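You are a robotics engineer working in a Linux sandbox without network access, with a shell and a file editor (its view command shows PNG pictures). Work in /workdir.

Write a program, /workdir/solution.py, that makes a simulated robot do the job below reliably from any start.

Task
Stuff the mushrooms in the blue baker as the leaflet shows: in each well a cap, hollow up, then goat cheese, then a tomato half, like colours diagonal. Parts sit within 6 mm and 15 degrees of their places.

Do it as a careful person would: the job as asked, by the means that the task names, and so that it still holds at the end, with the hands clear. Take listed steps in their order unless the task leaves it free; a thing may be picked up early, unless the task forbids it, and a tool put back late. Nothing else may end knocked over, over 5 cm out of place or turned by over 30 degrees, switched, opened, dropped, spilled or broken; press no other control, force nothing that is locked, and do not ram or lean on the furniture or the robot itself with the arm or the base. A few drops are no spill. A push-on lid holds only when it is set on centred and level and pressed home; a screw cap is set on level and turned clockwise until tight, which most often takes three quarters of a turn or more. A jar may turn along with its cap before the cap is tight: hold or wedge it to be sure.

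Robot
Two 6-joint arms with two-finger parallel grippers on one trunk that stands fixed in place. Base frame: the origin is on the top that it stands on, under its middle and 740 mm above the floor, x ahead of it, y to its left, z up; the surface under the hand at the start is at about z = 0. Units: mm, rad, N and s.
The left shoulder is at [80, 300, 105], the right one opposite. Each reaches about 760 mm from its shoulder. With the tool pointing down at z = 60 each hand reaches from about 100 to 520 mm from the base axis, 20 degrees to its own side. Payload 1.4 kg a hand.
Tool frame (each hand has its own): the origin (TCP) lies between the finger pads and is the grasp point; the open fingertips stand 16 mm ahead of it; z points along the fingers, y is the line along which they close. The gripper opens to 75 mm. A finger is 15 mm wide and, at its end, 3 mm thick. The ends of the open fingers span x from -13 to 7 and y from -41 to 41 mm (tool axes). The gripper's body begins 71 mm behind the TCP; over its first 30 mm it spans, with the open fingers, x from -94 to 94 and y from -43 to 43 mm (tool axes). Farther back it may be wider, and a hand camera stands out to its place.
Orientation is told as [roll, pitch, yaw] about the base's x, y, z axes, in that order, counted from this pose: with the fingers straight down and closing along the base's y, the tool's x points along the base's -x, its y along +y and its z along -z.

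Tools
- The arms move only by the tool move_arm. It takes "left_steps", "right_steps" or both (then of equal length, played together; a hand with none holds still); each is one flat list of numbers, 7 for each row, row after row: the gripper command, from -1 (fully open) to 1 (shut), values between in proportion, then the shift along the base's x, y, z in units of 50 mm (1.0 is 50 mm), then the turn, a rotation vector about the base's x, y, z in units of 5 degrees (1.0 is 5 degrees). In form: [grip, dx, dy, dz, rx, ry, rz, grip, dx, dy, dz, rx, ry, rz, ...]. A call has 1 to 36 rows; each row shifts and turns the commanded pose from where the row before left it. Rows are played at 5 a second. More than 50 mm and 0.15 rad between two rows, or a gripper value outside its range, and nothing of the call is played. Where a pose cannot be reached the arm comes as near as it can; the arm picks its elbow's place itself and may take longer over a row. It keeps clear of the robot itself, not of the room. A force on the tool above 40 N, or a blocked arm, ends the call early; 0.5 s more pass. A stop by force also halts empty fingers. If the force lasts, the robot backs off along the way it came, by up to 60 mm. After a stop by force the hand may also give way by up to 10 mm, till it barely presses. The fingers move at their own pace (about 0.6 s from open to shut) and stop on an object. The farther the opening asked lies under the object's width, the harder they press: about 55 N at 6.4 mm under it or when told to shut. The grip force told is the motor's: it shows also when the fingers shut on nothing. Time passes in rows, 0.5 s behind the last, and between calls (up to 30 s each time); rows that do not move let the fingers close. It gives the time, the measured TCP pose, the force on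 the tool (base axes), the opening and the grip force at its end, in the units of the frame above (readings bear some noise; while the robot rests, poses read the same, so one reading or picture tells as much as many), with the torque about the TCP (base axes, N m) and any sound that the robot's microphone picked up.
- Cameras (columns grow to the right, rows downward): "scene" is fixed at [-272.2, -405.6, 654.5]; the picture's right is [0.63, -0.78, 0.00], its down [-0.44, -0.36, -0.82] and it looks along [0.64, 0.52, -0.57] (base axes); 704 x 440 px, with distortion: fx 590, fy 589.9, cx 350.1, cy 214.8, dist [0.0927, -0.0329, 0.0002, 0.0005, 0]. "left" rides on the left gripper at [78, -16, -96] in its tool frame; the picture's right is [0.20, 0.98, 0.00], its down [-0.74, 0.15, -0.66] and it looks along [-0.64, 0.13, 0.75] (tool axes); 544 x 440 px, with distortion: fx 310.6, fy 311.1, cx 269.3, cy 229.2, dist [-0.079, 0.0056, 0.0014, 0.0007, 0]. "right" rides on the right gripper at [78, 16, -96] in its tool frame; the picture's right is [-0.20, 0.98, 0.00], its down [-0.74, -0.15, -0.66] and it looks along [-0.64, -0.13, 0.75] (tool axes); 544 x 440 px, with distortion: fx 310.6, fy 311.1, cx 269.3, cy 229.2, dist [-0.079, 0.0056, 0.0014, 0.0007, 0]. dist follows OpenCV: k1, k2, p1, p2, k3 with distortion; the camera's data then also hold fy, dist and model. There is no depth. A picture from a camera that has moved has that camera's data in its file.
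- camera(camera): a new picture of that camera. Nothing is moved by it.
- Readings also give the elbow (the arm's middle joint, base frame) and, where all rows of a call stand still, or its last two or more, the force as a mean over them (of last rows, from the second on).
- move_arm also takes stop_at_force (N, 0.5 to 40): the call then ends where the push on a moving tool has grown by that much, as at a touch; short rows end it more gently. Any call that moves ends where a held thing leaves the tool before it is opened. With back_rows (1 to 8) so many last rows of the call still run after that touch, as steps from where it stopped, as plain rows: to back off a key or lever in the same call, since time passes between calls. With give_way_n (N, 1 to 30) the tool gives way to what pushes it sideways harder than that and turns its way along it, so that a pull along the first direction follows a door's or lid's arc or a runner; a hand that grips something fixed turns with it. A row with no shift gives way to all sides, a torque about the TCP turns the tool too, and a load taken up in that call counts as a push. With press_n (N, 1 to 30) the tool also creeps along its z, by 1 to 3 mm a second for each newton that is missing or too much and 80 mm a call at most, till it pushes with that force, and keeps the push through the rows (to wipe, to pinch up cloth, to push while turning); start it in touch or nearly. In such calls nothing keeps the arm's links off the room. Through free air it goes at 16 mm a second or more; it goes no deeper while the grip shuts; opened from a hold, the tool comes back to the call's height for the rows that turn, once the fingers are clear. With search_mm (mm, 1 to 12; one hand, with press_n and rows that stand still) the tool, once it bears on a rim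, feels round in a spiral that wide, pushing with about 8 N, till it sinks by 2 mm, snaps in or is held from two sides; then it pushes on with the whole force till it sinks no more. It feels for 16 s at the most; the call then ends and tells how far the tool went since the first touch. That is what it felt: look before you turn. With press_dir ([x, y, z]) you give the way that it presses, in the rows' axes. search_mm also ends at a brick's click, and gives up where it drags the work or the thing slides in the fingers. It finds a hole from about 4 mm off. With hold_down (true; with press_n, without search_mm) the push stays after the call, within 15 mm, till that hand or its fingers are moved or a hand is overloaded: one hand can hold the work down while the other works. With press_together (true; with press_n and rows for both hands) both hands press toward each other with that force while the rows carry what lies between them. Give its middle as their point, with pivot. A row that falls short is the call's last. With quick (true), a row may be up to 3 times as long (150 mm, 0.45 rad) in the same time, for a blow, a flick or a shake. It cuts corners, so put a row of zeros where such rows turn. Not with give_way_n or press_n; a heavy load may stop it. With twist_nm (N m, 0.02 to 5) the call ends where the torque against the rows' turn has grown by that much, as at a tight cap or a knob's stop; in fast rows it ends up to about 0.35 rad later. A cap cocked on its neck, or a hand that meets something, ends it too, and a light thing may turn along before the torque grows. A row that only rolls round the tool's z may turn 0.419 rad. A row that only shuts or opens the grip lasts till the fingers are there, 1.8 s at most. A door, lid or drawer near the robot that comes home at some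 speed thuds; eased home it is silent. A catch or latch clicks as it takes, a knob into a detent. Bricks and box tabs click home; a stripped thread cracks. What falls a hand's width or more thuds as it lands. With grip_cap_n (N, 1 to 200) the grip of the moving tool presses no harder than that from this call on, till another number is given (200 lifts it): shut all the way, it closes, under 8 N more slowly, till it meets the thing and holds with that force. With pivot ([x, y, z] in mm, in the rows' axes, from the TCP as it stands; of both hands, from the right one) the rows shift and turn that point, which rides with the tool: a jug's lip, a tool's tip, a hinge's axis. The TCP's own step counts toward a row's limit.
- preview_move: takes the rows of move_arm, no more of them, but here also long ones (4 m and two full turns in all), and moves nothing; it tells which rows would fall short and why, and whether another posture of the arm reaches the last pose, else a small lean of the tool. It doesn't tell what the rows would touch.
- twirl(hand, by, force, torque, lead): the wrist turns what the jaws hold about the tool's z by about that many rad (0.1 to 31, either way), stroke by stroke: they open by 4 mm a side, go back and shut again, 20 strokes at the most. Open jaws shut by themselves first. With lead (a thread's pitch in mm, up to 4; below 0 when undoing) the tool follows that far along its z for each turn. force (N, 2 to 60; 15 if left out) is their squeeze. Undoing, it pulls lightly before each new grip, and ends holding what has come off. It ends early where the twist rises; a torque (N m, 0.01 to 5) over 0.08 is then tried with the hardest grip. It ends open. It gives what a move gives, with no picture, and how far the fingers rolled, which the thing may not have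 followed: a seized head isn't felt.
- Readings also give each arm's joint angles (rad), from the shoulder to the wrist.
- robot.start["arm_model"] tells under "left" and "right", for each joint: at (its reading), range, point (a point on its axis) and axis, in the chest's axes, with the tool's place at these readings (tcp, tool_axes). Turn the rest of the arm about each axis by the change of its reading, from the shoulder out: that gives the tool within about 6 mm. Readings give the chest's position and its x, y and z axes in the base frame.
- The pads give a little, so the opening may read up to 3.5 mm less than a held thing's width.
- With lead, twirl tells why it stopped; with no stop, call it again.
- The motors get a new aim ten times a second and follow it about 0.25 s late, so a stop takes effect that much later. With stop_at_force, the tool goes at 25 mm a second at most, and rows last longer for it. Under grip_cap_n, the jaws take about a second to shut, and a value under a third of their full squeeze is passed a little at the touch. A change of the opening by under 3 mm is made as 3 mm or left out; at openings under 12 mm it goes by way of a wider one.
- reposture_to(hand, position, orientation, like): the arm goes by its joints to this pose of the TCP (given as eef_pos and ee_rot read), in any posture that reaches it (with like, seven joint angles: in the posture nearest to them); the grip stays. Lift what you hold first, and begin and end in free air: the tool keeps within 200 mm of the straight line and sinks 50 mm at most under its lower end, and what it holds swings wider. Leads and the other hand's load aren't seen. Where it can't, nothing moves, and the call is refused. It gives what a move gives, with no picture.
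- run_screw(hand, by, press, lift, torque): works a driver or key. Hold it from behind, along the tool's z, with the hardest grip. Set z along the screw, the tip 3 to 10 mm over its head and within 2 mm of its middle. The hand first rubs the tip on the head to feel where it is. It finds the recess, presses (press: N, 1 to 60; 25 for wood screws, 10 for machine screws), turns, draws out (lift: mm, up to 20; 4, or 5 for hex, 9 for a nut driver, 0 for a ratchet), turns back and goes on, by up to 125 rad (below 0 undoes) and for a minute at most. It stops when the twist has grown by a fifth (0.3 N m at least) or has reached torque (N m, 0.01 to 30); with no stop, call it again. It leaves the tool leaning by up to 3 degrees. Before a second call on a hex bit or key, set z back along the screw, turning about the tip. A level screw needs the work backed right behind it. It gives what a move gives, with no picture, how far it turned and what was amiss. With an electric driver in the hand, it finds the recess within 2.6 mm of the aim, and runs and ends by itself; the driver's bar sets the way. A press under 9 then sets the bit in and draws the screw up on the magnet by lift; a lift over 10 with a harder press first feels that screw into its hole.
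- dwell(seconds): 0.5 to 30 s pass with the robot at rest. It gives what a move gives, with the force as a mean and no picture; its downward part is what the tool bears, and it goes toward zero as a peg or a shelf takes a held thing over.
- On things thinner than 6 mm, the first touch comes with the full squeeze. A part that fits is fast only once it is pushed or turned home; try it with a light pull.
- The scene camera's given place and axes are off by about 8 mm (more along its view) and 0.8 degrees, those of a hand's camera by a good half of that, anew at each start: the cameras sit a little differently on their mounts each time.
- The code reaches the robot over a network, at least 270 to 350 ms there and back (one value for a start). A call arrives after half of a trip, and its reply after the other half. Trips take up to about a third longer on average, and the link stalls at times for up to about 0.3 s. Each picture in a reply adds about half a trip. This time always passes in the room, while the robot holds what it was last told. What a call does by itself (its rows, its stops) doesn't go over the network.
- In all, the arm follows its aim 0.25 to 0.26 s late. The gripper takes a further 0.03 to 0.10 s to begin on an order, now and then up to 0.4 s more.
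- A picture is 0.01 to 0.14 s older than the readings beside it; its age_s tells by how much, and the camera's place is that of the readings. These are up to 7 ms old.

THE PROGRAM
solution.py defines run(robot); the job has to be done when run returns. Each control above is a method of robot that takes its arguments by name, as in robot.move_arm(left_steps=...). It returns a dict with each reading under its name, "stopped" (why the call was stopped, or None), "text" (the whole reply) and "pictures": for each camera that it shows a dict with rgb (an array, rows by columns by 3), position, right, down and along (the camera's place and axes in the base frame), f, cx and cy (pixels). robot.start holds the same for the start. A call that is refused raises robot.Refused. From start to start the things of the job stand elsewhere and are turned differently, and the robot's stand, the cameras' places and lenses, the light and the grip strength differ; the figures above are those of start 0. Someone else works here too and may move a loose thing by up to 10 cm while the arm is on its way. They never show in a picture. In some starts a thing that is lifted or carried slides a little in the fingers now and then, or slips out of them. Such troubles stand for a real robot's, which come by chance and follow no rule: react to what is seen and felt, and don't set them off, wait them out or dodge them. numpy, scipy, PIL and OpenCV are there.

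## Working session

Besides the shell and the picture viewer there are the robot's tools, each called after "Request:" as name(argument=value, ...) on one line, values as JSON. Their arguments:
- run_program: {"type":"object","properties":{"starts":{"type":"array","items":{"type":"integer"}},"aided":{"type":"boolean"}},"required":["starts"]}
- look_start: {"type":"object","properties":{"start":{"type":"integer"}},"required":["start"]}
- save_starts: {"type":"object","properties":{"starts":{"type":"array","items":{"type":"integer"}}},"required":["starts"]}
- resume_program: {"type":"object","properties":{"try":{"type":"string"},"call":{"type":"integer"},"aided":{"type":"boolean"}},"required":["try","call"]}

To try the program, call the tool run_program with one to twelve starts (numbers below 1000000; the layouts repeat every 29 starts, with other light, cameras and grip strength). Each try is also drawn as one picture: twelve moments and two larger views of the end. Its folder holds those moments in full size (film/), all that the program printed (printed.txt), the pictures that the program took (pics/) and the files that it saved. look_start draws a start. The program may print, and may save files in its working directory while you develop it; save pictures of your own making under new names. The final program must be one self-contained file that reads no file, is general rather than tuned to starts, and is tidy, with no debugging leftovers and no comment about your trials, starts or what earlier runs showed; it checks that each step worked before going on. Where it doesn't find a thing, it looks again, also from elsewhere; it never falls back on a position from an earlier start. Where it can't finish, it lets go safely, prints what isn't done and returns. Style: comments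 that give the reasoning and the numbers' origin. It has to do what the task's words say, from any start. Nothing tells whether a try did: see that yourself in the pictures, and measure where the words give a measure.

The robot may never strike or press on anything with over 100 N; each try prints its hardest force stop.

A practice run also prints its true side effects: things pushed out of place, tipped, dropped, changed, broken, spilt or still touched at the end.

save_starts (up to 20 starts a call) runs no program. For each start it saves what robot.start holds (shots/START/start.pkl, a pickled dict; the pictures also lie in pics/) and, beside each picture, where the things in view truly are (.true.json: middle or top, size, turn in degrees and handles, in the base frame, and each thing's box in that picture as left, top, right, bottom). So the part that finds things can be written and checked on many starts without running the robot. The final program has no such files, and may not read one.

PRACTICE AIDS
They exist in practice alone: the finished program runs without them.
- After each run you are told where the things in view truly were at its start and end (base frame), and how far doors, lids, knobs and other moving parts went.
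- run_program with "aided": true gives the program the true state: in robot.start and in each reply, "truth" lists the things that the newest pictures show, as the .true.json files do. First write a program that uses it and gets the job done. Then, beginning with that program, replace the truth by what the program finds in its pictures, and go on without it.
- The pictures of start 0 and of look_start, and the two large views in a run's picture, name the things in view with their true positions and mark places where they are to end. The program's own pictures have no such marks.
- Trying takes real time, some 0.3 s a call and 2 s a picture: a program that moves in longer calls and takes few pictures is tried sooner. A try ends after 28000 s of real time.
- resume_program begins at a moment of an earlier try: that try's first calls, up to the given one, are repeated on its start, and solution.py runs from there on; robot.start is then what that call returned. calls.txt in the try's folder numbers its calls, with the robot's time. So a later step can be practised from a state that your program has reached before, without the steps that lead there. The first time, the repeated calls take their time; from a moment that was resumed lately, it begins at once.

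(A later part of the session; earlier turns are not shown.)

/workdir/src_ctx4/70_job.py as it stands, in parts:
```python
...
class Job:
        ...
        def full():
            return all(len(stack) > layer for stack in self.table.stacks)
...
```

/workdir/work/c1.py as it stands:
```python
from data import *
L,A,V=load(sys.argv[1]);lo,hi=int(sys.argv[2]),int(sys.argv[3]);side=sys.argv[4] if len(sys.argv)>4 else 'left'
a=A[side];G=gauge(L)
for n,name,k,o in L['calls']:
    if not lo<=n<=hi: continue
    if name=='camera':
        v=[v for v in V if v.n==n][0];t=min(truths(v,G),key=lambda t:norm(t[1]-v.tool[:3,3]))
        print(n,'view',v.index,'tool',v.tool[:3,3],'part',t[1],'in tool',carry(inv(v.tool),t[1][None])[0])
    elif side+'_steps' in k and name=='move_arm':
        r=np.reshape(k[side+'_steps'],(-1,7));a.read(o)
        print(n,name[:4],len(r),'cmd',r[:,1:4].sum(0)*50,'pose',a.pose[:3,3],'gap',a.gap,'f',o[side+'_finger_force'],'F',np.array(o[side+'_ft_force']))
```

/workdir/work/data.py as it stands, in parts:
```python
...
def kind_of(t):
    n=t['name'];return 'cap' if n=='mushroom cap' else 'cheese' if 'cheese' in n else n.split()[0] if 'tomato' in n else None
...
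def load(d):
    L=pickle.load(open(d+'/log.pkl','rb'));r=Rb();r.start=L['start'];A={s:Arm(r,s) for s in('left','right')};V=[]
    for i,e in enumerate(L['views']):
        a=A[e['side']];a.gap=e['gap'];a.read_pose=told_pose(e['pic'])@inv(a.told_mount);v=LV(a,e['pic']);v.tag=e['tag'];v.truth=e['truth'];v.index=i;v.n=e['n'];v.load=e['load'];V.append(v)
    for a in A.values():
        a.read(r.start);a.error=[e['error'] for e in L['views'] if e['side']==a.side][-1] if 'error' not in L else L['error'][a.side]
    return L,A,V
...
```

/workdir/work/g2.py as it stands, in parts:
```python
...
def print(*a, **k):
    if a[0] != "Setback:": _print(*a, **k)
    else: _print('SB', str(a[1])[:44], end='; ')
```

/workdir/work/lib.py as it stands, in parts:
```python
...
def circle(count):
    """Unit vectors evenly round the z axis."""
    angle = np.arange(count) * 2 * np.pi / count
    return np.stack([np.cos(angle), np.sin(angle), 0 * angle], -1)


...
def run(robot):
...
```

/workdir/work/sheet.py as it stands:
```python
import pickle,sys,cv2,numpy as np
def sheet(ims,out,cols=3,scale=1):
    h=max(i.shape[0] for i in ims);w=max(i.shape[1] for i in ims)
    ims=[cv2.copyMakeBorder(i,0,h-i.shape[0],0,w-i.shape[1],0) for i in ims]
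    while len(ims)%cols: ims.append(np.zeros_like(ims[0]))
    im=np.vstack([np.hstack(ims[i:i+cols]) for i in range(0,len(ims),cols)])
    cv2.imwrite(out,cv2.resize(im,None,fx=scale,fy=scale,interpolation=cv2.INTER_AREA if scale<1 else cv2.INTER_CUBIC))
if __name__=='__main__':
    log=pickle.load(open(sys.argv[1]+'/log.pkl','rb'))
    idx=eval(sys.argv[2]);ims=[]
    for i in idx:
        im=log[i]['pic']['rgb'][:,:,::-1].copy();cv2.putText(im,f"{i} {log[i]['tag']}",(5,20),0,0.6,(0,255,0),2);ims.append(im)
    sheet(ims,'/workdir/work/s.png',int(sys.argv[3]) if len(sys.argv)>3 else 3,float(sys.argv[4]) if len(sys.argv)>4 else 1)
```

```bash
cd /workdir/work; export OMP_NUM_THREADS=1; python3 c1.py ../runs/028_start93 490 503 left; python3 c1.py ../runs/028_start93 462 476 left | grep -v view;  python3 c1.py ../runs/028_start90 444 452; python3 - <<'EOF'
from data import *
for r in ('028_start93','028_start90'):
    L=pickle.load(open('../runs/'+r+'/log.pkl','rb'));last=None
    for i,v in enumerate(L['views']):
        s=sorted(str(t['size']) for t in v['truth'] or [] if kind_of(t)=='red')
        if s and set(s)-(last or set()): print(r,i,v['n'],s,[{k:x for k,x in t.items() if k not in('name','centre','size','yaw')} for t in v['truth'] if kind_of(t)=='red']); last=(last or set())|set(s)
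EOF
```

```text
490 view 126 tool [376.5 179.7  95.6] part [382.4 141.5  31. ] in tool [-51.   -7.6  54.9]
492 move 9 cmd [ 48.   12.1 -11.8] pose [424.2 193.6  86.4] gap 37.8 f 0.0 F [ 4.3 -1.8  1.2]
493 view 127 tool [424.6 193.5  86.3] part [422.5 193.4  26. ] in tool [ 1.7 -2.3 60.2]
494 move 5 cmd [  1.1  -1.3 -40.1] pose [424.1 192.3  45.9] gap 39.4 f 0.1 F [-6.1  1.9 -1.2]
495 move 3 cmd [  1.9  -0.1 -10.1] pose [427.7 192.2  35.9] gap 37.8 f 0.1 F [ 0.6 -0.4  0.3]
496 view 128 tool [427.6 191.   35.9] part [422.5 193.4  26. ] in tool [ 5.  -2.7  9.9]
497 move 1 cmd [-1.4  0.5 -1.4] pose [426.4 192.   34.6] gap 41.0 f 0.2 F [1.3 0.2 2.4]
498 move 10 cmd [0. 0. 0.] pose [425.7 193.3  33.9] gap 23.4 f 6.0 F [-3.2  0.3 -0.1]
499 move 4 cmd [ 0.1 -0.  15. ] pose [425.  192.3  47.6] gap 23.4 f 6.0 F [-4.9  1.7 -1.4]
500 move 4 cmd [ 0.6 -0.1 35. ] pose [427.3 193.7  83.1] gap 23.4 f 6.7 F [-3.9  0.6 -1.8]
501 move 4 cmd [-45.5  31.4   2. ] pose [381.3 224.9  83.5] gap 23.4 f 5.7 F [-3.3  0.9 -0.7]
502 view 129 tool [381.6 224.2  84. ] part [379.6 225.5  76. ] in tool [ 1.7 -1.7  8. ]
503 move 2 cmd [  1.1  -0.5 -12.7] pose [381.  224.2  71.9] gap 23.4 f 6.2 F [-4.5  1.7 -1.2]
463 move 5 cmd [ 30.2 -30.5 -70. ] pose [413.7   5.3  77.2] gap 42.1 f 0.0 F [-4.7  2.2 -0.7]
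465 move 4 cmd [ -4.5  -7.8 -36.6] pose [410.1  -2.1  45.8] gap 39.0 f 0.0 F [ 4.8 -3.   2.2]
466 move 4 cmd [ -2.2  -3.  -15.2] pose [408.4  -5.3  28.9] gap 39.0 f 0.0 F [-0.1  0.2  1. ]
468 move 10 cmd [0. 0. 0.] pose [409.   -5.3  29.2] gap 23.8 f 6.3 F [-3.8  1.9  1.1]
469 move 4 cmd [ 0.1 -0.  15. ] pose [407.8  -4.8  37.7] gap 23.8 f 5.9 F [-6.8  2.9 -1.2]
470 move 4 cmd [ 4.1  8.1 33.8] pose [410.6   2.6  70.8] gap 23.8 f 6.1 F [ 6.5 -3.2 -0.1]
471 move 9 cmd [-24.6 231.5  16.7] pose [382.2 229.3  90.1] gap 23.8 f 6.1 F [-0.4  0.3  0.2]
473 move 21 cmd [15.9 -5.4  1.8] pose [404.3 224.5  86.6] gap 23.8 f 6.2 F [ 2.   0.4 -0.6]
474 move 1 cmd [0. 0. 0.] pose [404.2 225.2  86.3] gap 60.1 f 0.0 F [-1.9 -0.2 -1.2]
476 move 1 cmd [0. 0. 0.] pose [404.5 224.3  87.5] gap 41.0 f 0.1 F [3.1 1.3 0.8]
444 move 4 cmd [ 12.   -6.2 -34.8] pose [314.7  54.4  50.5] gap 38.7 f 0.1 F [-3.9  1.3 -1. ]
445 move 4 cmd [  2.4  -2.  -12. ] pose [318.1  52.1  39.3] gap 38.0 f 0.0 F [ 0.4 -1.4 -0.3]
446 view 112 tool [317.4  51.3  39. ] part [316.3  49.5  27. ] in tool [ 3.3  3.1 11.3]
447 move 1 cmd [-0.1  0.3 -1.5] pose [317.9  52.4  38.4] gap 40.0 f 0.0 F [-0.8 -1.5  1.4]
448 move 1 cmd [-0.6 -0.8 -0.9] pose [317.6  52.   38.3] gap 40.0 f 0.3 F [-3.7  2.1  0.5]
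449 move 10 cmd [0. 0. 0.] pose [316.3  50.9  35.8] gap 17.6 f 5.9 F [ 4.4 -2.6  0.2]
450 move 4 cmd [ 0. -0. 15.] pose [315.5  52.9  47.7] gap 17.6 f 6.1 F [-1.2  1.7 -0.9]
451 move 4 cmd [-9.2  6.2 33.3] pose [307.6  58.8  81.7] gap 17.6 f 6.4 F [-1.3  3.4 -2.1]
452 move 5 cmd [ -30.1 -129.3  -14.3] pose [278.4 -68.   70.3] gap 17.6 f 5.8 F [-3.   6.  -2.4]
028_start93 0 3 ['[27.0, 26.0, 21.0]', '[27.0, 26.0, 21.0]'] [{'tilt': 0, 'foot_top_z': [7.0, 28.0]}, {'tilt': 0, 'foot_top_z': [7.0, 28.0]}]
028_start90 0 3 ['[27.0, 26.0, 21.0]', '[27.0, 26.0, 21.0]'] [{'tilt': 0, 'foot_top_z': [0.0, 21.0]}, {'tilt': 0, 'foot_top_z': [7.0, 28.0]}]
```

```bash
cd /workdir/work; export OMP_NUM_THREADS=1; cat > gr.py <<'EOF'
import glob,pickle,sys,numpy as np,collections
for d in sorted(glob.glob('../runs/0[12345]*/log.pkl')):
    if int(d[8:11])<int(sys.argv[1]): continue
    L=pickle.load(open(d,'rb'));C=L['calls']
    picks=[(int(n.split()[1]),n.split()[3]) for n in L['notes'] if n.startswith('PICK')];out=[]
    for i,(n,name,k,o) in enumerate(C):
        kind=([p[1] for p in picks if p[0]<n] or [None])[-1]
        side='left' if 'left_steps' in k else 'right'
        if 'grip_cap_n' in k and kind in sys.argv[2].split(): out.append('%s%.1f/%.1f'%(side[0],o[side+'_finger_gap'],o[side+'_finger_force']))
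    print(d[8:19].strip('/').replace('_start','_'),' '.join(out))
EOF
python3 gr.py 22 "red yellow"; ls ../runs/028_start93; grep -il broken ../runs/028_start93/* 2>/dev/null; sed -n 466,470p ../runs/028_start93/calls.txt | cut -c1-300
```

```text
022_46 l24.9/3.9 l25.8/1.5 l26.2/1.3 l26.0/2.0
022_51 l23.5/6.1 l25.8/1.9 r25.2/3.3 l26.3/0.8
022_56 l24.8/4.3 l24.8/5.1 l26.2/1.5 r26.2/1.2
022_58 l25.1/3.1 l24.8/5.6 l25.4/2.9 l25.7/2.1
022_59 l26.2/1.5 r25.8/1.9 l25.0/4.9 l25.0/5.2
022_60 l24.9/4.4 l26.1/0.9 l30.2/1.6 l26.1/0.8 l25.2/3.3
023_62 l25.4/3.2 l25.1/4.7 l33.0/0.8 l26.1/0.9 r24.8/5.4
023_63 
023_64 l25.9/1.1 l25.8/1.6 l24.9/4.8 l28.1/0.8 l24.9/5.6
023_65 l26.3/0.7 l24.7/4.2 l25.7/2.1 l25.0/5.2
023_66 l26.0/0.7 l25.1/4.1 l26.1/1.1 l26.0/2.2
023_67 l26.2/1.0 l25.2/4.5 l24.8/5.6 l26.2/0.9
023_68 l26.1/1.3 r25.8/1.3 l25.8/2.2 r25.5/3.1
023_69 l25.1/4.8 l28.9/0.5 l25.9/0.8 l24.8/4.0 l26.2/1.2
023_70 l26.2/0.8 l23.7/5.2 l24.8/4.4 l25.3/2.5
023_71 l26.0/1.7 l23.4/5.9 l25.4/3.0 l25.6/2.5
024_34 r26.0/1.2 l25.4/3.1 l25.7/1.9 r25.4/2.1
024_5 r25.8/1.6 l26.1/1.5 l33.0/0.8 l26.1/1.3 r25.8/1.2
024_61 l22.9/6.0 l26.2/0.9 l25.0/5.1 r26.0/1.4
024_63 r25.2/3.1 l24.8/4.7 l31.4/0.7 l25.2/4.1 r25.2/3.2
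024_73 l26.2/1.1 r25.4/2.9 l25.1/5.0 r24.3/5.5
024_74 r25.0/3.9 l25.9/1.7 l26.1/0.8 r23.4/5.2
024_76 l23.7/5.6 l25.5/3.5 r26.0/1.7 r26.3/1.4
024_77 l25.8/0.8 l24.9/4.2 l30.0/0.9 l26.4/1.8 l24.9/4.1
024_78 l27.4/1.4 l25.9/1.6 l25.2/3.5 l25.4/2.7
024_81 l24.5/5.0 l25.8/2.1 l26.0/2.2 r25.1/4.8 l25.6/1.6
024_84 l25.2/2.9 r25.2/3.1 r24.8/5.4 l24.8/4.4 l24.8/4.9
024_86 l25.3/3.3 l25.6/2.2 l25.6/3.2 r25.6/2.6
025_64 l25.3/2.6 r25.5/3.3 l30.0/0.7 l26.1/1.6 r25.3/3.5
025_67 r25.6/2.7 r25.2/3.4 r24.6/4.7 l25.4/2.0
025_74 r25.9/1.5 r25.0/4.4 r25.9/0.4
026_65 r25.5/3.3 r26.0/1.7 r25.0/5.0 r25.2/4.5
026_70 r24.8/4.2 r25.3/3.7 r25.1/4.6
026_76 r25.0/5.1 r24.7/4.0 r27.0/1.0 l25.0/5.5
027_87 l25.2/2.9 l25.7/1.2 l25.4/4.1 l24.7/5.1
027_88 
027_89 
027_90 
027_91 l24.9/4.9 l26.0/1.8 l26.2/1.6 r26.4/0.7
027_92 r23.4/19.3 l25.4/3.6 l22.8/5.7 r25.1/3.4 l26.7/2.7
028_87 l25.9/0.9 l24.8/5.0 l23.8/6.0 l25.2/0.8 l24.8/4.4 l24.8/4.9
028_88 l26.1/1.0 r26.1/1.4 l25.0/5.0 l25.7/2.3
028_89 l26.0/1.0 l26.0/1.4 r25.3/3.3 l24.1/5.6
028_90 l25.9/0.4 l25.9/1.4 l17.6/5.9 l25.4/3.3 r25.4/3.2 l25.0/3.6
028_91 l26.2/1.3 l24.9/6.0 l26.0/1.8 r26.4/1.9
028_93 l25.0/5.4 l23.8/6.3 l23.4/6.0 l25.4/3.0 l21.4/6.3
calls.txt
film
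film.png
log.pkl
notes.txt
pics
printed.txt
solution.py
466 701.5 s move_arm
467 701.9 s camera
468 706.2 s move_arm
469 708.4 s move_arm
470 710.5 s move_arm
```

```bash
cd /workdir; for d in runs/01[2-7]*; do echo "== $d"; tail -c 1500 $d/printed.txt; echo; done | cut -c1-260 | head -150
```

```text
== runs/012_start26
Traceback (most recent call last):
  File "solution.py", line 1474, in run
    try: body(_Robot(robot))
         ~~~~^^^^^^^^^^^^^^^
  File "solution.py", line 1513, in experiment
    k = job.go_to_best(arm, np.array(c), job.space(arm).cost(np.array(c), opening, 0)); at = shift([0, 0, -30]) @ c[k]
  File "solution.py", line 1070, in go_to_best
    raise Setback("no free way")
<run_path>.Setback: no free way

cpu 10 views 30

== runs/012_start3
Traceback (most recent call last):
  File "solution.py", line 1474, in run
    try: body(_Robot(robot))
         ~~~~^^^^^^^^^^^^^^^
  File "solution.py", line 1513, in experiment
    k = job.go_to_best(arm, np.array(c), job.space(arm).cost(np.array(c), opening, 0)); at = shift([0, 0, -30]) @ c[k]
  File "solution.py", line 1070, in go_to_best
    raise Setback("no free way")
<run_path>.Setback: no free way

cpu 10 views 30

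== runs/013_start26
Traceback (most recent call last):
  File "solution.py", line 1474, in run
    try: body(_Robot(robot))
         ~~~~^^^^^^^^^^^^^^^
  File "solution.py", line 1506, in experiment
    job = Job(robot); TAG[0] = 'survey'; job.get_bearings(); T = job.table
                                         ~~~~~~~~~~~~~~~~^^
  File "solution.py", line 1490, in g
    out = f(self, *a, **k)
  File "solution.py", line 1134, in get_bearings
    raise Setback("the views of the baker don't agree")
<run_path>.Setback: the views of the baker don't agree

cpu 4 views 21

== runs/013_start3
cpu 14 views 42

== runs/014_start23
Traceback (most recent call last):
  File "solution.py", line 1475, in run
    try: body(_Robot(robot))
         ~~~~^^^^^^^^^^^^^^^
  File "solution.py", line 1538, in experiment
    c, p, on = min(opts, key=lambda o: o[0]); w = job.open_wells(p)
               ~~~^^^^^^^^^^^^^^^^^^^^^^^^^^
ValueError: min() iterable argument is empty

cpu 12 views 24

== runs/014_start32
Traceback (most recent call last):
  File "solution.py", line 1475, in run
    try: body(_Robot(robot))
         ~~~~^^^^^^^^^^^^^^^
  File "solution.py", line 1538, in experiment
    c, p, on = min(opts, key=lambda o: o[0]); w = job.open_wells(p)
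               ~~~^^^^^^^^^^^^^^^^^^^^^^^^^^
ValueError: min() iterable argument is empty

cpu 12 views 27

== runs/015_start23
cpu 16 views 40

== runs/016_start23
cpu 12 views 24

== runs/017_start25
cpu 12 views 33

== runs/017_start28
cpu 11 views 33
```

```bash
cd /workdir/work; python3 - <<'EOF'
import glob,pickle,numpy as np
for d in ['014_start23','015_start23','016_start23','017_start25','017_start28']:
    L=pickle.load(open('../runs/'+d+'/log.pkl','rb'));print('==',d);out=[];last=None
    for n,name,k,o in L['calls']:
        if name!='move_arm': continue
        side='left' if 'left_steps' in k else 'right';r=np.array(k[side+'_steps']).reshape(-1,7)
        if abs(r[:,1:]).max()==0:
            ask=(1-r[:,0])*37.5
            out.append('%s%s->%.1f/%.1f'%('cap%g '%k['grip_cap_n'] if 'grip_cap_n' in k else '', ('%.1f'%ask[0]+('..%.1f'%ask[-1] if ask[0]!=ask[-1] else '')+'x%d'%len(r)),o[side+'_finger_gap'],o[side+'_finger_force']))
    print(' | '.join(out)[:2600])
EOF
```

```text
== 014_start23
cap200 40.0x1->40.0/0.0 | 39.4x1->40.0/0.1 | 38.8x1->40.0/0.1 | 38.2x1->37.0/0.0 | 37.6x1->37.0/0.0 | 37.0x1->37.0/0.2 | 36.4x1->37.0/0.1 | 35.8x1->37.0/0.0 | 35.2x1->34.0/0.0 | 34.6x1->34.0/0.1 | 34.0x1->34.0/0.0 | 28.2x1->28.1/0.0 | 25.0x1->25.1/0.1 | 28.6x1->28.9/0.0 | 25.4x1->25.1/0.1 | 28.9x1->28.9/0.2 | 25.7x1->25.9/0.1 | 29.3x1->28.9/0.0 | 26.1x1->25.9/0.1 | 29.7x1->30.0/0.0 | 26.5x1->25.9/0.0 | 30.0x1->30.0/0.1 | 25.0x1->25.1/0.1 | 30.4x1->30.0/0.0 | 25.4x1->25.1/0.1 | 30.7x1->31.0/0.0 | 25.7x1->25.9/0.1 | 31.1x1->31.0/0.1 | 26.1x1->25.9/0.0 | 31.5x1->31.9/0.1 | 26.5x1->25.9/0.1 | 33.0x1->33.0/0.0 | 25.0x1->25.1/0.1 | 33.4x1->33.0/0.1 | 25.4x1->25.1/0.0 | 33.7x1->34.0/0.0 | 25.7x1->25.9/0.0 | 34.1x1->34.0/0.0 | 26.1x1->25.9/0.0 | 34.5x1->34.9/0.1 | 26.5x1->25.9/0.1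 | 39.0x1->39.0/0.0 | 25.0x1->25.1/0.0 | 39.4x1->39.0/0.1 | 25.4x1->25.1/0.1 | 39.7x1->40.0/0.1 | 25.7x1->25.9/0.0 | 40.1x1->40.0/0.1 | 26.1x1->25.9/0.0 | 40.5x1->40.9/0.1 | 26.5x1->25.9/0.1 | cap3 40.0x1->40.0/0.0 | 39.4x1->40.0/0.1 | 38.8x1->37.0/0.1 | 38.2x1->37.0/0.1 | 37.6x1->37.0/0.1 | 37.0x1->37.0/0.1 | 36.4x1->37.0/0.0 | 35.8x1->34.0/0.1 | 35.2x1->34.0/0.0 | 34.6x1->34.0/0.0 | 34.0x1->34.0/0.0 | 28.2x1->27.0/0.1 | 25.0x1->24.0/0.1 | 28.6x1->28.9/0.2 | 25.4x1->25.1/0.1 | 28.9x1->28.9/0.2 | 25.7x1->25.1/0.0 | 29.3x1->28.9/0.1 | 26.1x1->25.1/0.0 | 29.7x1->30.0/0.1 | 26.5x1->25.9/0.1 | 30.0x1->30.0/0.1 | 25.0x1->25.9/0.1 | 30.4x1->30.0/0.1 | 25.4x1->25.9/0.0 | 30.7x1->31.0/0.0 | 25.7x1->24.0/0.0 | 31.1x1->31.0/0.1 | 26.1x1->27.0/0.0 | 31.5x1->31.0/0.0 | 26.5x1->27.0/0.1 | 33.0x1->33.0/0.0 | 25.0x1->24.0/0.1 | 33.4x1->33.0/0.0 | 25.4x1->25.9/0.0 | 33.7x1->34.0/0.0 | 25.7x1->24.0/0.1 | 34.1x1->34.0/0.1 | 26.1x1->27.0/0.2 | 34.5x1->34.0/0.0 | 26.5x1->27.0/0.0 | 39.0x1->39.0/0.1 | 25.0x1->24.0/0.1 | 39.4x1->39.0/0.0 | 25.4x1->25.9/0.1 | 39.7x1->40.0/0.0 | 25.7x1->24.0/0.2 | 40.1x1->40.0/0.0 | 26.1x1->27.0/0.1 | 40.5x1->40.0/0.1 | 26.5x1->25.1/0.0
== 015_start23
cap200 31.0x1->31.0/0.1 | cap200 24.0x1->24.1/0.1 | cap200 31.0x1->31.0/0.1 | cap200 23.5x1->23.2/0.1 | cap200 31.0x1->31.2/0.1 | cap200 23.0x1->23.2/0.0 | cap200 31.0x1->31.3/0.0 | cap200 22.5x1->22.9/3.2 | cap200 31.0x1->30.8/0.0 | cap200 22.0x1->22.5/3.3 | cap200 31.0x1->30.4/0.1 | cap200 21.5x1->21.8/49.6 | cap200 31.0x1->30.8/0.0 | cap200 21.0x1->22.1/6.4 | cap200 31.0x1->31.0/0.0 | cap200 20.5x1->22.1/9.7 | cap200 31.0x1->31.0/0.0 | cap200 20.0x1->22.1/15.2 | cap200 31.0x1->31.0/0.1 | cap200 19.5x1->21.9/19.6 | cap200 31.0x1->30.9/0.2 | cap200 19.0x1->21.9/24.9 | cap200 31.0x1->30.9/0.1 | cap200 18.5x1->21.9/29.8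 | cap200 31.0x1->30.9/0.1 | cap200 18.0x1->21.9/34.6 | cap200 31.0x1->30.9/0.0 | cap200 17.5x1->21.9/40.9 | cap200 31.0x1->30.9/0.1 | cap3 24.0x1->24.9/0.2 | cap200 31.0x1->30.9/0.1 | cap3 23.5x1->22.1/5.1 | cap200 31.0x1->31.0/0.1 | cap3 23.0x1->24.1/0.3 | cap200 31.0x1->31.0/0.0 | cap3 22.5x1->22.3/2.0 | cap200 31.0x1->31.3/0.0 | cap3 22.0x1->22.1/3.6 | cap200 31.0x1->31.0/0.1 | cap3 21.5x1->22.1/4.7 | cap200 31.0x1->31.0/0.0 | cap3 21.0x1->22.1/4.9 | cap200 31.0x1->31.0/0.0 | cap3 20.5x1->22.1/5.3 | cap200 31.0x1->31.0/0.2 | cap3 20.0x1->22.1/5.4 | cap200 31.0x1->31.0/0.1 | cap3 19.5x1->22.1/5.2 | cap200 31.0x1->31.0/0.0 | cap3 19.0x1->22.1/4.8 | cap200 31.0x1->31.0/0.0 | cap3 18.5x1->22.1/4.8 | cap200 31.0x1->31.0/0.0 | cap3 18.0x1->22.1/5.2 | cap200 31.0x1->31.0/0.1 | cap3 17.5x1->22.6/2.2 | cap200 31.0x1->30.6/0.1 | cap3 0.0x1->22.1/7.0 | cap200 31.0x1->31.0/0.0 | cap3 0.0x1->22.3/1.6 | cap200 31.0x1->31.0/0.0 | cap3 0.0x1->22.1/5.3 | cap200 31.0x1->31.0/0.1 | cap6 24.0x1->24.0/0.1 | cap200 31.0x1->31.0/0.1 | cap6 23.5x1->24.0/0.1 | cap200 31.0x1->31.0/0.1 | cap6 23.0x1->22.2/1.5 | cap200 31.0x1->31.2/0.1 | cap6 22.5x1->22.1/4.4 | cap200 31.0x1->31.0/0.1 | cap6 22.0x1->22.1/5.3 | cap200 31.0x1->31.0/0.1 | cap6 21.5x1->21.9/49.8 | cap200 31.0x1->30.9/0.0 | cap6 21.0x1->22.1/12.0 | cap200 31.0x1->31.0/0.0 | cap6 20.5x1->22.1/4.8 | cap200 31.0x1->31.0/0.0 | cap6 20.0x1->22.1/4.8 | cap200 31.0x1->31.0/0.1 | cap6 19.5x1->22.1/5.1 | cap200 31.0x1->31.0/0.0 | cap6 19.0x1->22.1/5.0 | cap200 31.0x1->31.0/0.1 | cap6 18.5x1->22.1/4.8 | cap200 31.0x1->31.0/0.0 | cap6 18.0x1->22.1/5.2 | cap200 31.0x1->31.0/0.1 | cap6 17.5x1->22.1/4.8 | cap200 31.0x1->31.0/0.1 | cap6 0.0x1->22.1/4.8 | cap200 31.0x1->31.0/0.1 | cap6 0.0x1->22.1/5.3 | cap200 31.0x1->31.0/0.1 | cap6 0.0x1->22.1/4.8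 | cap200 33.0x1->33.0/0.1 | cap200 67.4x1->67.0/0.1 | cap200 59.9x1->60.0/0.0 | cap200 67.4x1->67.0/0.1 | cap200 58.9x1->58.9/0.1 | cap200 67.4x1->67.0/0.0 | cap200 57.9x1
== 016_start23
cap200 60.0x1->60.0/0.0 | 38.0x1->37.9/0.1 | cap200 60.0x1->59.5/0.0 | 39.0x1->38.5/0.0 | cap200 60.0x1->60.4/0.0 | 40.0x1->39.4/0.1 | cap200 60.0x1->60.4/0.0 | 42.0x1->42.4/0.2 | cap200 60.0x1->60.4/0.0 | 44.0x1->44.5/0.0 | cap200 60.0x1->59.8/0.3 | 46.0x1->45.9/0.1 | cap200 60.0x1->60.4/0.1 | 48.0x1->48.4/0.0 | cap200 60.0x1->59.5/0.1 | 51.0x1->50.5/0.0 | cap200 60.0x1->59.5/0.1 | 54.0x1->53.5/0.0 | cap200 60.0x1->59.8/0.1 | 57.0x1->56.9/0.1 | cap200 60.0x1->60.1/0.0 | 38.0x1->38.2/0.0 | cap200 60.0x1->59.8/0.0 | 39.0x1->38.9/0.4 | cap200 60.0x1->60.4/0.0 | 40.0x1->40.5/0.0 | cap200 60.0x1->59.8/0.1 | 42.0x1->41.9/0.1 | cap200 60.0x1->60.4/0.1 | 44.0x1->44.5/0.0 | cap200 60.0x1->59.8/0.0 | 46.0x1->45.9/0.1 | cap200 60.0x1->60.4/0.0 | 48.0x1->48.4/0.0 | cap200 60.0x1->60.4/0.2 | 51.0x1->51.4/0.0 | cap200 60.0x1->60.4/0.1 | 54.0x1->54.4/0.0 | cap200 60.0x1->60.4/0.0 | 57.0x1->57.4/0.0 | cap200 60.0x1->60.4/0.1 | 38.0x1->38.4/0.2 | cap200 60.0x1->60.1/0.0 | 39.0x1->39.1/0.0 | cap200 60.0x1->60.4/0.1 | 40.0x1->40.4/0.0 | cap200 60.0x1->60.4/0.1 | 42.0x1->42.4/0.0 | cap200 60.0x1->60.4/0.0 | 44.0x1->44.5/0.0 | cap200 60.0x1->60.3/0.0 | 46.0x1->46.4/0.0 | cap200 60.0x1->60.4/0.0 | 48.0x1->48.4/0.0 | cap200 60.0x1->60.1/0.0 | 51.0x1->51.1/0.0 | cap200 60.0x1->60.4/0.1 | 54.0x1->54.4/0.1 | cap200 60.0x1->60.4/0.1 | 57.0x1->57.4/0.0 | cap200 60.0x1->60.4/0.0 | 38.0x1->38.4/0.2 | cap200 60.0x1->60.1/0.0 | 39.0x1->39.1/0.0 | cap200 60.0x1->60.4/0.1 | 40.0x1->40.4/0.0 | cap200 60.0x1->60.1/0.1 | 42.0x1->42.1/0.0 | cap200 60.0x1->60.1/0.2 | 44.0x1->44.2/0.1 | cap200 60.0x1->60.1/0.1 | 46.0x1->46.2/0.0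 | cap200 60.0x1->60.4/0.1 | 48.0x1->48.4/0.1 | cap200 60.0x1->60.1/0.0 | 51.0x1->51.1/0.1 | cap200 60.0x1->60.1/0.1 | 54.0x1->54.1/0.1 | cap200 60.0x1->60.1/0.1 | 57.0x1->57.1/0.1 | cap200 60.0x1->60.1/0.0 | 38.0x1->38.2/0.1 | cap200 60.0x1->60.1/0.0 | 39.0x1->39.1/0.2 | cap200 60.0x1->60.4/0.0 | 40.0x1->40.4/0.0 | cap200 60.0x1->60.1/0.1 | 42.0x1->42.1/0.2 | cap200 60.0x1->60.4/0.1 | 44.0x1->44.4/0.1 | cap200 60.0x1->60.3/0.0 | 46.0x1->46.4/0.1 | cap200 60.0x1->60.1/0.1 | 48.0x1->48.1/0.0 | cap200 60.0x1->60.1/0.0 | 51.0x1->51.1/0.2 | cap200 60.0x1->60.1/0.1 | 54.0x1->54.1/0.0 | cap200 60.0x1->60.1/0.0 | 57.0x1->57.1/0.0 | cap200 50.0x1->50.2/0.1
== 017_start25
cap200 36.7x1->36.9/0.1 | cap200 40.4x1->40.5/0.0 | cap200 36.1x1->35.7/0.1 | cap200 39.8x1->39.9/0.2 | cap200 35.5x1->36.0/0.0 | cap200 39.2x1->39.0/0.1 | cap200 34.9x1->35.4/0.0 | cap200 38.6x1->38.4/0.1 | cap200 34.3x1->34.8/0.0 | cap200 38.0x1->38.1/0.1 | cap200 33.7x1->33.3/0.1 | cap200 37.4x1->36.9/0.0 | cap200 33.1x1->33.0/0.0 | cap200 40.0x1->39.9/0.1 | cap200 36.7x1->36.3/0.0 | cap200 40.4x1->40.5/0.1 | cap200 36.1x1->36.3/0.0 | cap200 39.8x1->39.6/0.0 | cap200 35.5x1->35.7/0.0 | cap200 39.2x1->39.0/0.0 | cap200 34.9x1->35.1/0.2 | cap200 38.6x1->38.7/0.1 | cap200 34.3x1->34.8/0.0 | cap200 38.0x1->38.4/0.0 | cap200 33.7x1->33.6/0.0 | cap200 37.4x1->37.2/0.0 | cap200 33.1x1->33.6/0.1 | cap200 40.0x1->39.9/0.0 | cap1 0.0x10->25.5/2.6 | cap200 36.7x1->36.6/0.1 | cap1 0.0x10->25.2/4.6 | cap200 40.4x1->40.2/0.0 | cap1 0.0x10->25.5/3.1 | cap200 36.1x1->35.7/0.0 | cap1 0.0x10->23.7/6.2 | cap200 39.8x1->39.6/0.1 | cap1 0.0x10->24.9/1.1 | cap200 35.5x1->36.0/0.0 | cap1 0.0x10->23.7/5.2 | cap200 39.2x1->38.7/0.3 | cap1 0.0x10->23.7/5.1 | cap200 34.9x1->34.8/0.2 | cap1 0.0x10->23.7/4.8 | cap200 38.6x1->38.7/0.1 | cap1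 0.0x10->24.3/3.5 | cap200 34.3x1->34.2/0.0 | cap1 0.0x10->24.6/2.0 | cap200 38.0x1->37.8/0.3 | cap1 0.0x10->24.9/1.1 | cap200 33.7x1->33.9/0.2 | cap1 0.0x10->25.2/0.6 | cap200 37.4x1->36.9/0.1 | cap1 0.0x10->25.2/0.7 | cap200 33.1x1->33.3/0.0 | cap1 0.0x10->24.6/2.0 | cap200 40.0x1->39.6/0.0
== 017_start28
cap200 36.7x1->36.6/0.0 | cap200 40.4x1->40.7/0.1 | cap200 36.1x1->36.3/0.1 | cap200 39.8x1->40.3/0.0 | cap200 35.5x1->35.9/0.1 | cap200 39.2x1->39.6/0.1 | cap200 34.9x1->34.8/0.0 | cap200 38.6x1->38.1/0.2 | cap200 34.3x1->34.4/0.0 | cap200 38.0x1->37.4/0.2 | cap200 33.7x1->34.0/0.1 | cap200 37.4x1->37.7/0.0 | cap200 33.1x1->32.9/0.1 | cap200 40.0x1->40.0/0.0 | cap200 36.7x1->36.6/0.0 | cap200 40.4x1->41.1/0.1 | cap200 36.1x1->36.6/0.1 | cap200 39.8x1->40.0/0.1 | cap200 35.5x1->35.1/0.1 | cap200 39.2x1->38.9/0.2 | cap200 34.9x1->35.1/0.0 | cap200 38.6x1->38.9/0.1 | cap200 34.3x1->34.0/0.1 | cap200 38.0x1->38.5/0.0 | cap200 33.7x1->33.7/0.0 | cap200 37.4x1->37.4/0.1 | cap200 33.1x1->32.9/0.0 | cap200 40.0x1->40.3/0.0 | cap1 0.0x10->24.8/4.3 | cap200 36.7x1->36.6/0.2 | cap1 0.0x10->24.8/5.1 | cap200 40.4x1->40.7/0.0 | cap1 0.0x10->25.2/2.8 | cap200 36.1x1->36.3/0.0 | cap1 0.0x10->24.8/3.8 | cap200 39.8x1->40.0/0.1 | cap1 0.0x10->24.8/4.5 | cap200 35.5x1->35.9/0.0 | cap1 0.0x10->24.4/5.2 | cap200 39.2x1->39.6/0.0 | cap1 0.0x10->24.4/6.3 | cap200 34.9x1->34.8/0.1 | cap1 0.0x10->25.2/3.2 | cap200 38.6x1->38.1/0.1 | cap1 0.0x10->25.5/2.1 | cap200 34.3x1->34.4/0.0 | cap1 0.0x10->25.2/3.4 | cap200 38.0x1->38.1/0.1 | cap1 0.0x10->26.3/0.7 | cap200 33.7x1->33.3/0.1 | cap1 0.0x10->24.8/4.5 | cap200 37.4x1->37.7/0.1 | cap1 0.0x10->25.5/3.3 | cap200 33.1x1->33.3/0.0 | cap1 0.0x10->24.4/5.9 | cap200 40.0x1->40.3/0.1 | cap200 36.7x1->37.0/0.0 | cap200 40.4x1->40.7/0.1 | cap200 36.1x1->36.3/0.0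 | cap200 39.8x1->40.0/0.2 | cap200 35.5x1->35.5/0.1 | cap200 39.2x1->39.2/0.0 | cap200 34.9x1->34.8/0.0 | cap200 38.6x1->38.1/0.1 | cap200 34.3x1->34.4/0.1 | cap200 38.0x1->38.1/0.0 | cap200 33.7x1->33.3/0.0 | cap200 37.4x1->37.7/0.0 | cap200 33.1x1->32.9/0.1 | cap200 40.0x1->39.6/0.1
```

```bash
cd /workdir/work; cat > gr2.py <<'EOF'
import glob,pickle,sys,numpy as np,collections
import matplotlib; matplotlib.use('Agg')
EOF
python3 gr2.py 2>&1 | tail -1; cat > gr2.py <<'EOF'
import glob,pickle,sys,numpy as np,collections,cv2
R=[]
for d in sorted(glob.glob('../runs/0[12345]*/log.pkl')):
    if int(d[8:11])<int(sys.argv[1]): continue
    L=pickle.load(open(d,'rb'));C=[c for c in L['calls'] if 'left_finger_gap' in c[3]]
    picks=[(int(n.split()[1]),n.split()[3]) for n in L['notes'] if n.startswith('PICK')]
    for i,(n,name,k,o) in enumerate(C):
        kind=([p[1] for p in picks if p[0]<n] or [None])[-1]
        side='left' if 'left_steps' in k else 'right'
        if k.get('grip_cap_n',200)<200 and kind in sys.argv[2].split(): R.append((C[i-1][3][side+'_finger_gap'],o[side+'_finger_gap'],o[side+'_finger_force'],int(d[8:11]),n))
R=np.array(R);pickle.dump(R,open('gr.pkl','wb'))
im=np.full((500,1100,3),255,np.uint8);w=float(sys.argv[3])
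for x in range(int(w+8),int(w+18)): cv2.line(im,(int((x-w-8)*110),0),(int((x-w-8)*110),500),(200,200,200));cv2.putText(im,str(x),(int((x-w-8)*110),495),0,.5,(0,0,0))
for y in range(int(w-6),int(w+2)): cv2.line(im,(0,int((w+2-y)*60)),(1100,int((w+2-y)*60)),(200,200,200));cv2.putText(im,str(y),(0,int((w+2-y)*60)),0,.5,(0,0,0))
for a,b,f,*_ in R: cv2.circle(im,(int((a-w-8)*110+np.random.randn()*3),int((w+2-b)*60)),3,(int(255-f*40),0,int(f*40)),-1)
cv2.imwrite('s.png',im);print(len(R))
EOF
python3 gr2.py 20 "red yellow" 26
```

```text
ModuleNotFoundError: No module named 'matplotlib'
225
```

View /workdir/work/s.png

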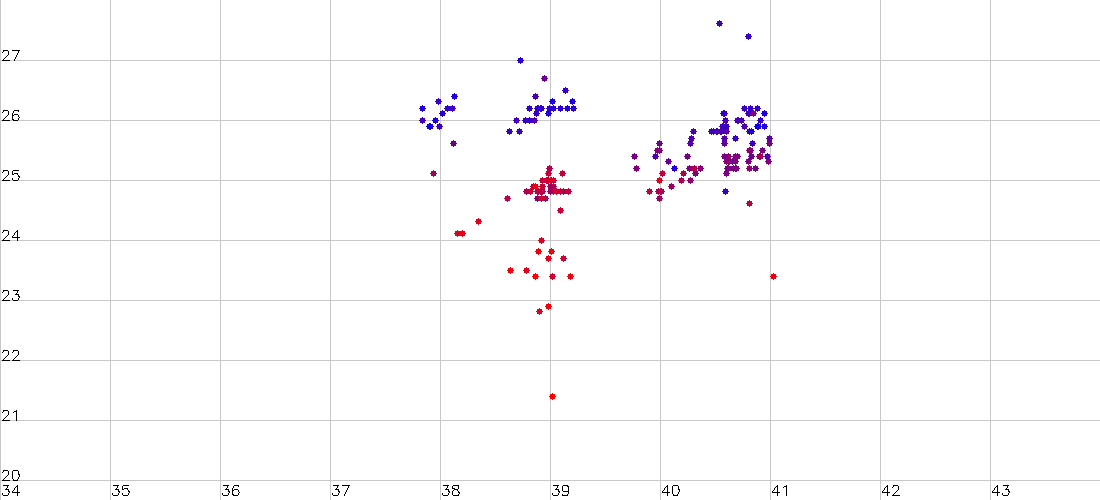

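```bash
cd /workdir/work; python3 - <<'EOF'
import subprocess,pickle,numpy as np
for kind,w in (('red yellow',26),('cheese',33),('cap',59)):
    subprocess.run(['python3','gr2.py','20',kind,str(w)]);R=pickle.load(open('gr.pkl','rb'));print(kind)
    b=np.round(R[:,0]*2)/2
    for x in np.unique(b):
        r=R[b==x];print('  ',x,len(r),'gap',np.percentile(r[:,1],[0,10,50,90,100]).round(1),'f',np.percentile(r[:,2],[0,10,50,90,100]).round(1))
EOF
```

```text
225
270
204
red yellow
   25.0 4 gap [24.7 24.7 24.8 25.1 25.2] f [4.1 4.3 5.  5.5 5.6]
   25.5 2 gap [25.2 25.2 25.4 25.6 25.7] f [2.7 2.8 3.1 3.4 3.5]
   26.0 5 gap [25.9 26.  26.1 26.3 26.4] f [0.8 0.8 1.3 1.7 1.8]
   26.5 1 gap [26.1 26.1 26.1 26.1 26.1] f [0.9 0.9 0.9 0.9 0.9]
   33.0 1 gap [32.8 32.8 32.8 32.8 32.8] f [0.8 0.8 0.8 0.8 0.8]
   38.0 16 gap [24.1 24.6 26.  26.4 28.1] f [0.4 0.7 1.2 4.8 5.7]
   38.5 7 gap [23.5 24.  25.8 26.4 27. ] f [1.  1.2 1.7 5.7 6.1]
   39.0 78 gap [21.4 23.7 25.  26.4 33. ] f [ 0.7  0.9  4.4  5.6 19.3]
   40.0 20 gap [17.6 24.8 25.  25.5 25.6] f [0.8 2.5 4.1 5.1 5.9]
   40.5 58 gap [24.8 25.2 25.6 26.1 37.7] f [0.5 1.2 2.2 3.5 4.7]
   41.0 33 gap [23.4 25.2 25.7 26.2 28.9] f [0.4 0.9 2.1 3.6 6. ]
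cheese
   33.5 1 gap [33.3 33.3 33.3 33.3 33.3] f [4.9 4.9 4.9 4.9 4.9]
   35.0 2 gap [34.8 34.8 34.8 34.8 34.8] f [4.9 4.9 4.9 4.9 4.9]
   45.0 59 gap [31.3 31.6 31.8 32.7 34.2] f [0.7 1.5 5.4 6.  6.4]
   45.5 2 gap [32.1 32.1 32.2 32.4 32.4] f [0.6 1.1 3.1 5.1 5.6]
   46.0 1 gap [31.7 31.7 31.7 31.7 31.7] f [6.1 6.1 6.1 6.1 6.1]
   46.5 40 gap [31.3 31.6 32.  32.3 34.6] f [2.2 2.9 5.2 5.9 6.1]
   47.0 106 gap [ 0.  31.6 31.9 32.4 34.3] f [ 0.4  1.6  4.6  5.6 10.4]
   47.5 13 gap [31.4 31.8 32.  32.2 32.2] f [1.1 2.1 4.1 5.8 6.3]
   48.0 46 gap [31.4 31.7 32.3 32.8 35.9] f [0.2 1.2 2.2 5.5 6.9]
cap
   71.0 14 gap [55.4 55.4 55.8 56.3 56.4] f [2.5 2.7 3.3 3.7 4.3]
   71.5 8 gap [53.2 55.2 56.2 56.3 56.4] f [2.3 2.6 3.  4.2 6.5]
   72.0 97 gap [49.8 53.5 55.2 56.5 56.6] f [ 1.5  2.   3.4  7.  16.3]
   73.5 32 gap [55.  55.4 55.6 56.2 56.3] f [1.9 2.2 3.4 4.1 4.5]
   74.0 2 gap [55.5 55.6 55.8 56.1 56.2] f [2.1 2.2 2.7 3.2 3.3]
   75.0 51 gap [54.2 54.4 54.6 55.1 56.5] f [2.5 3.3 6.7 7.4 8. ]
```

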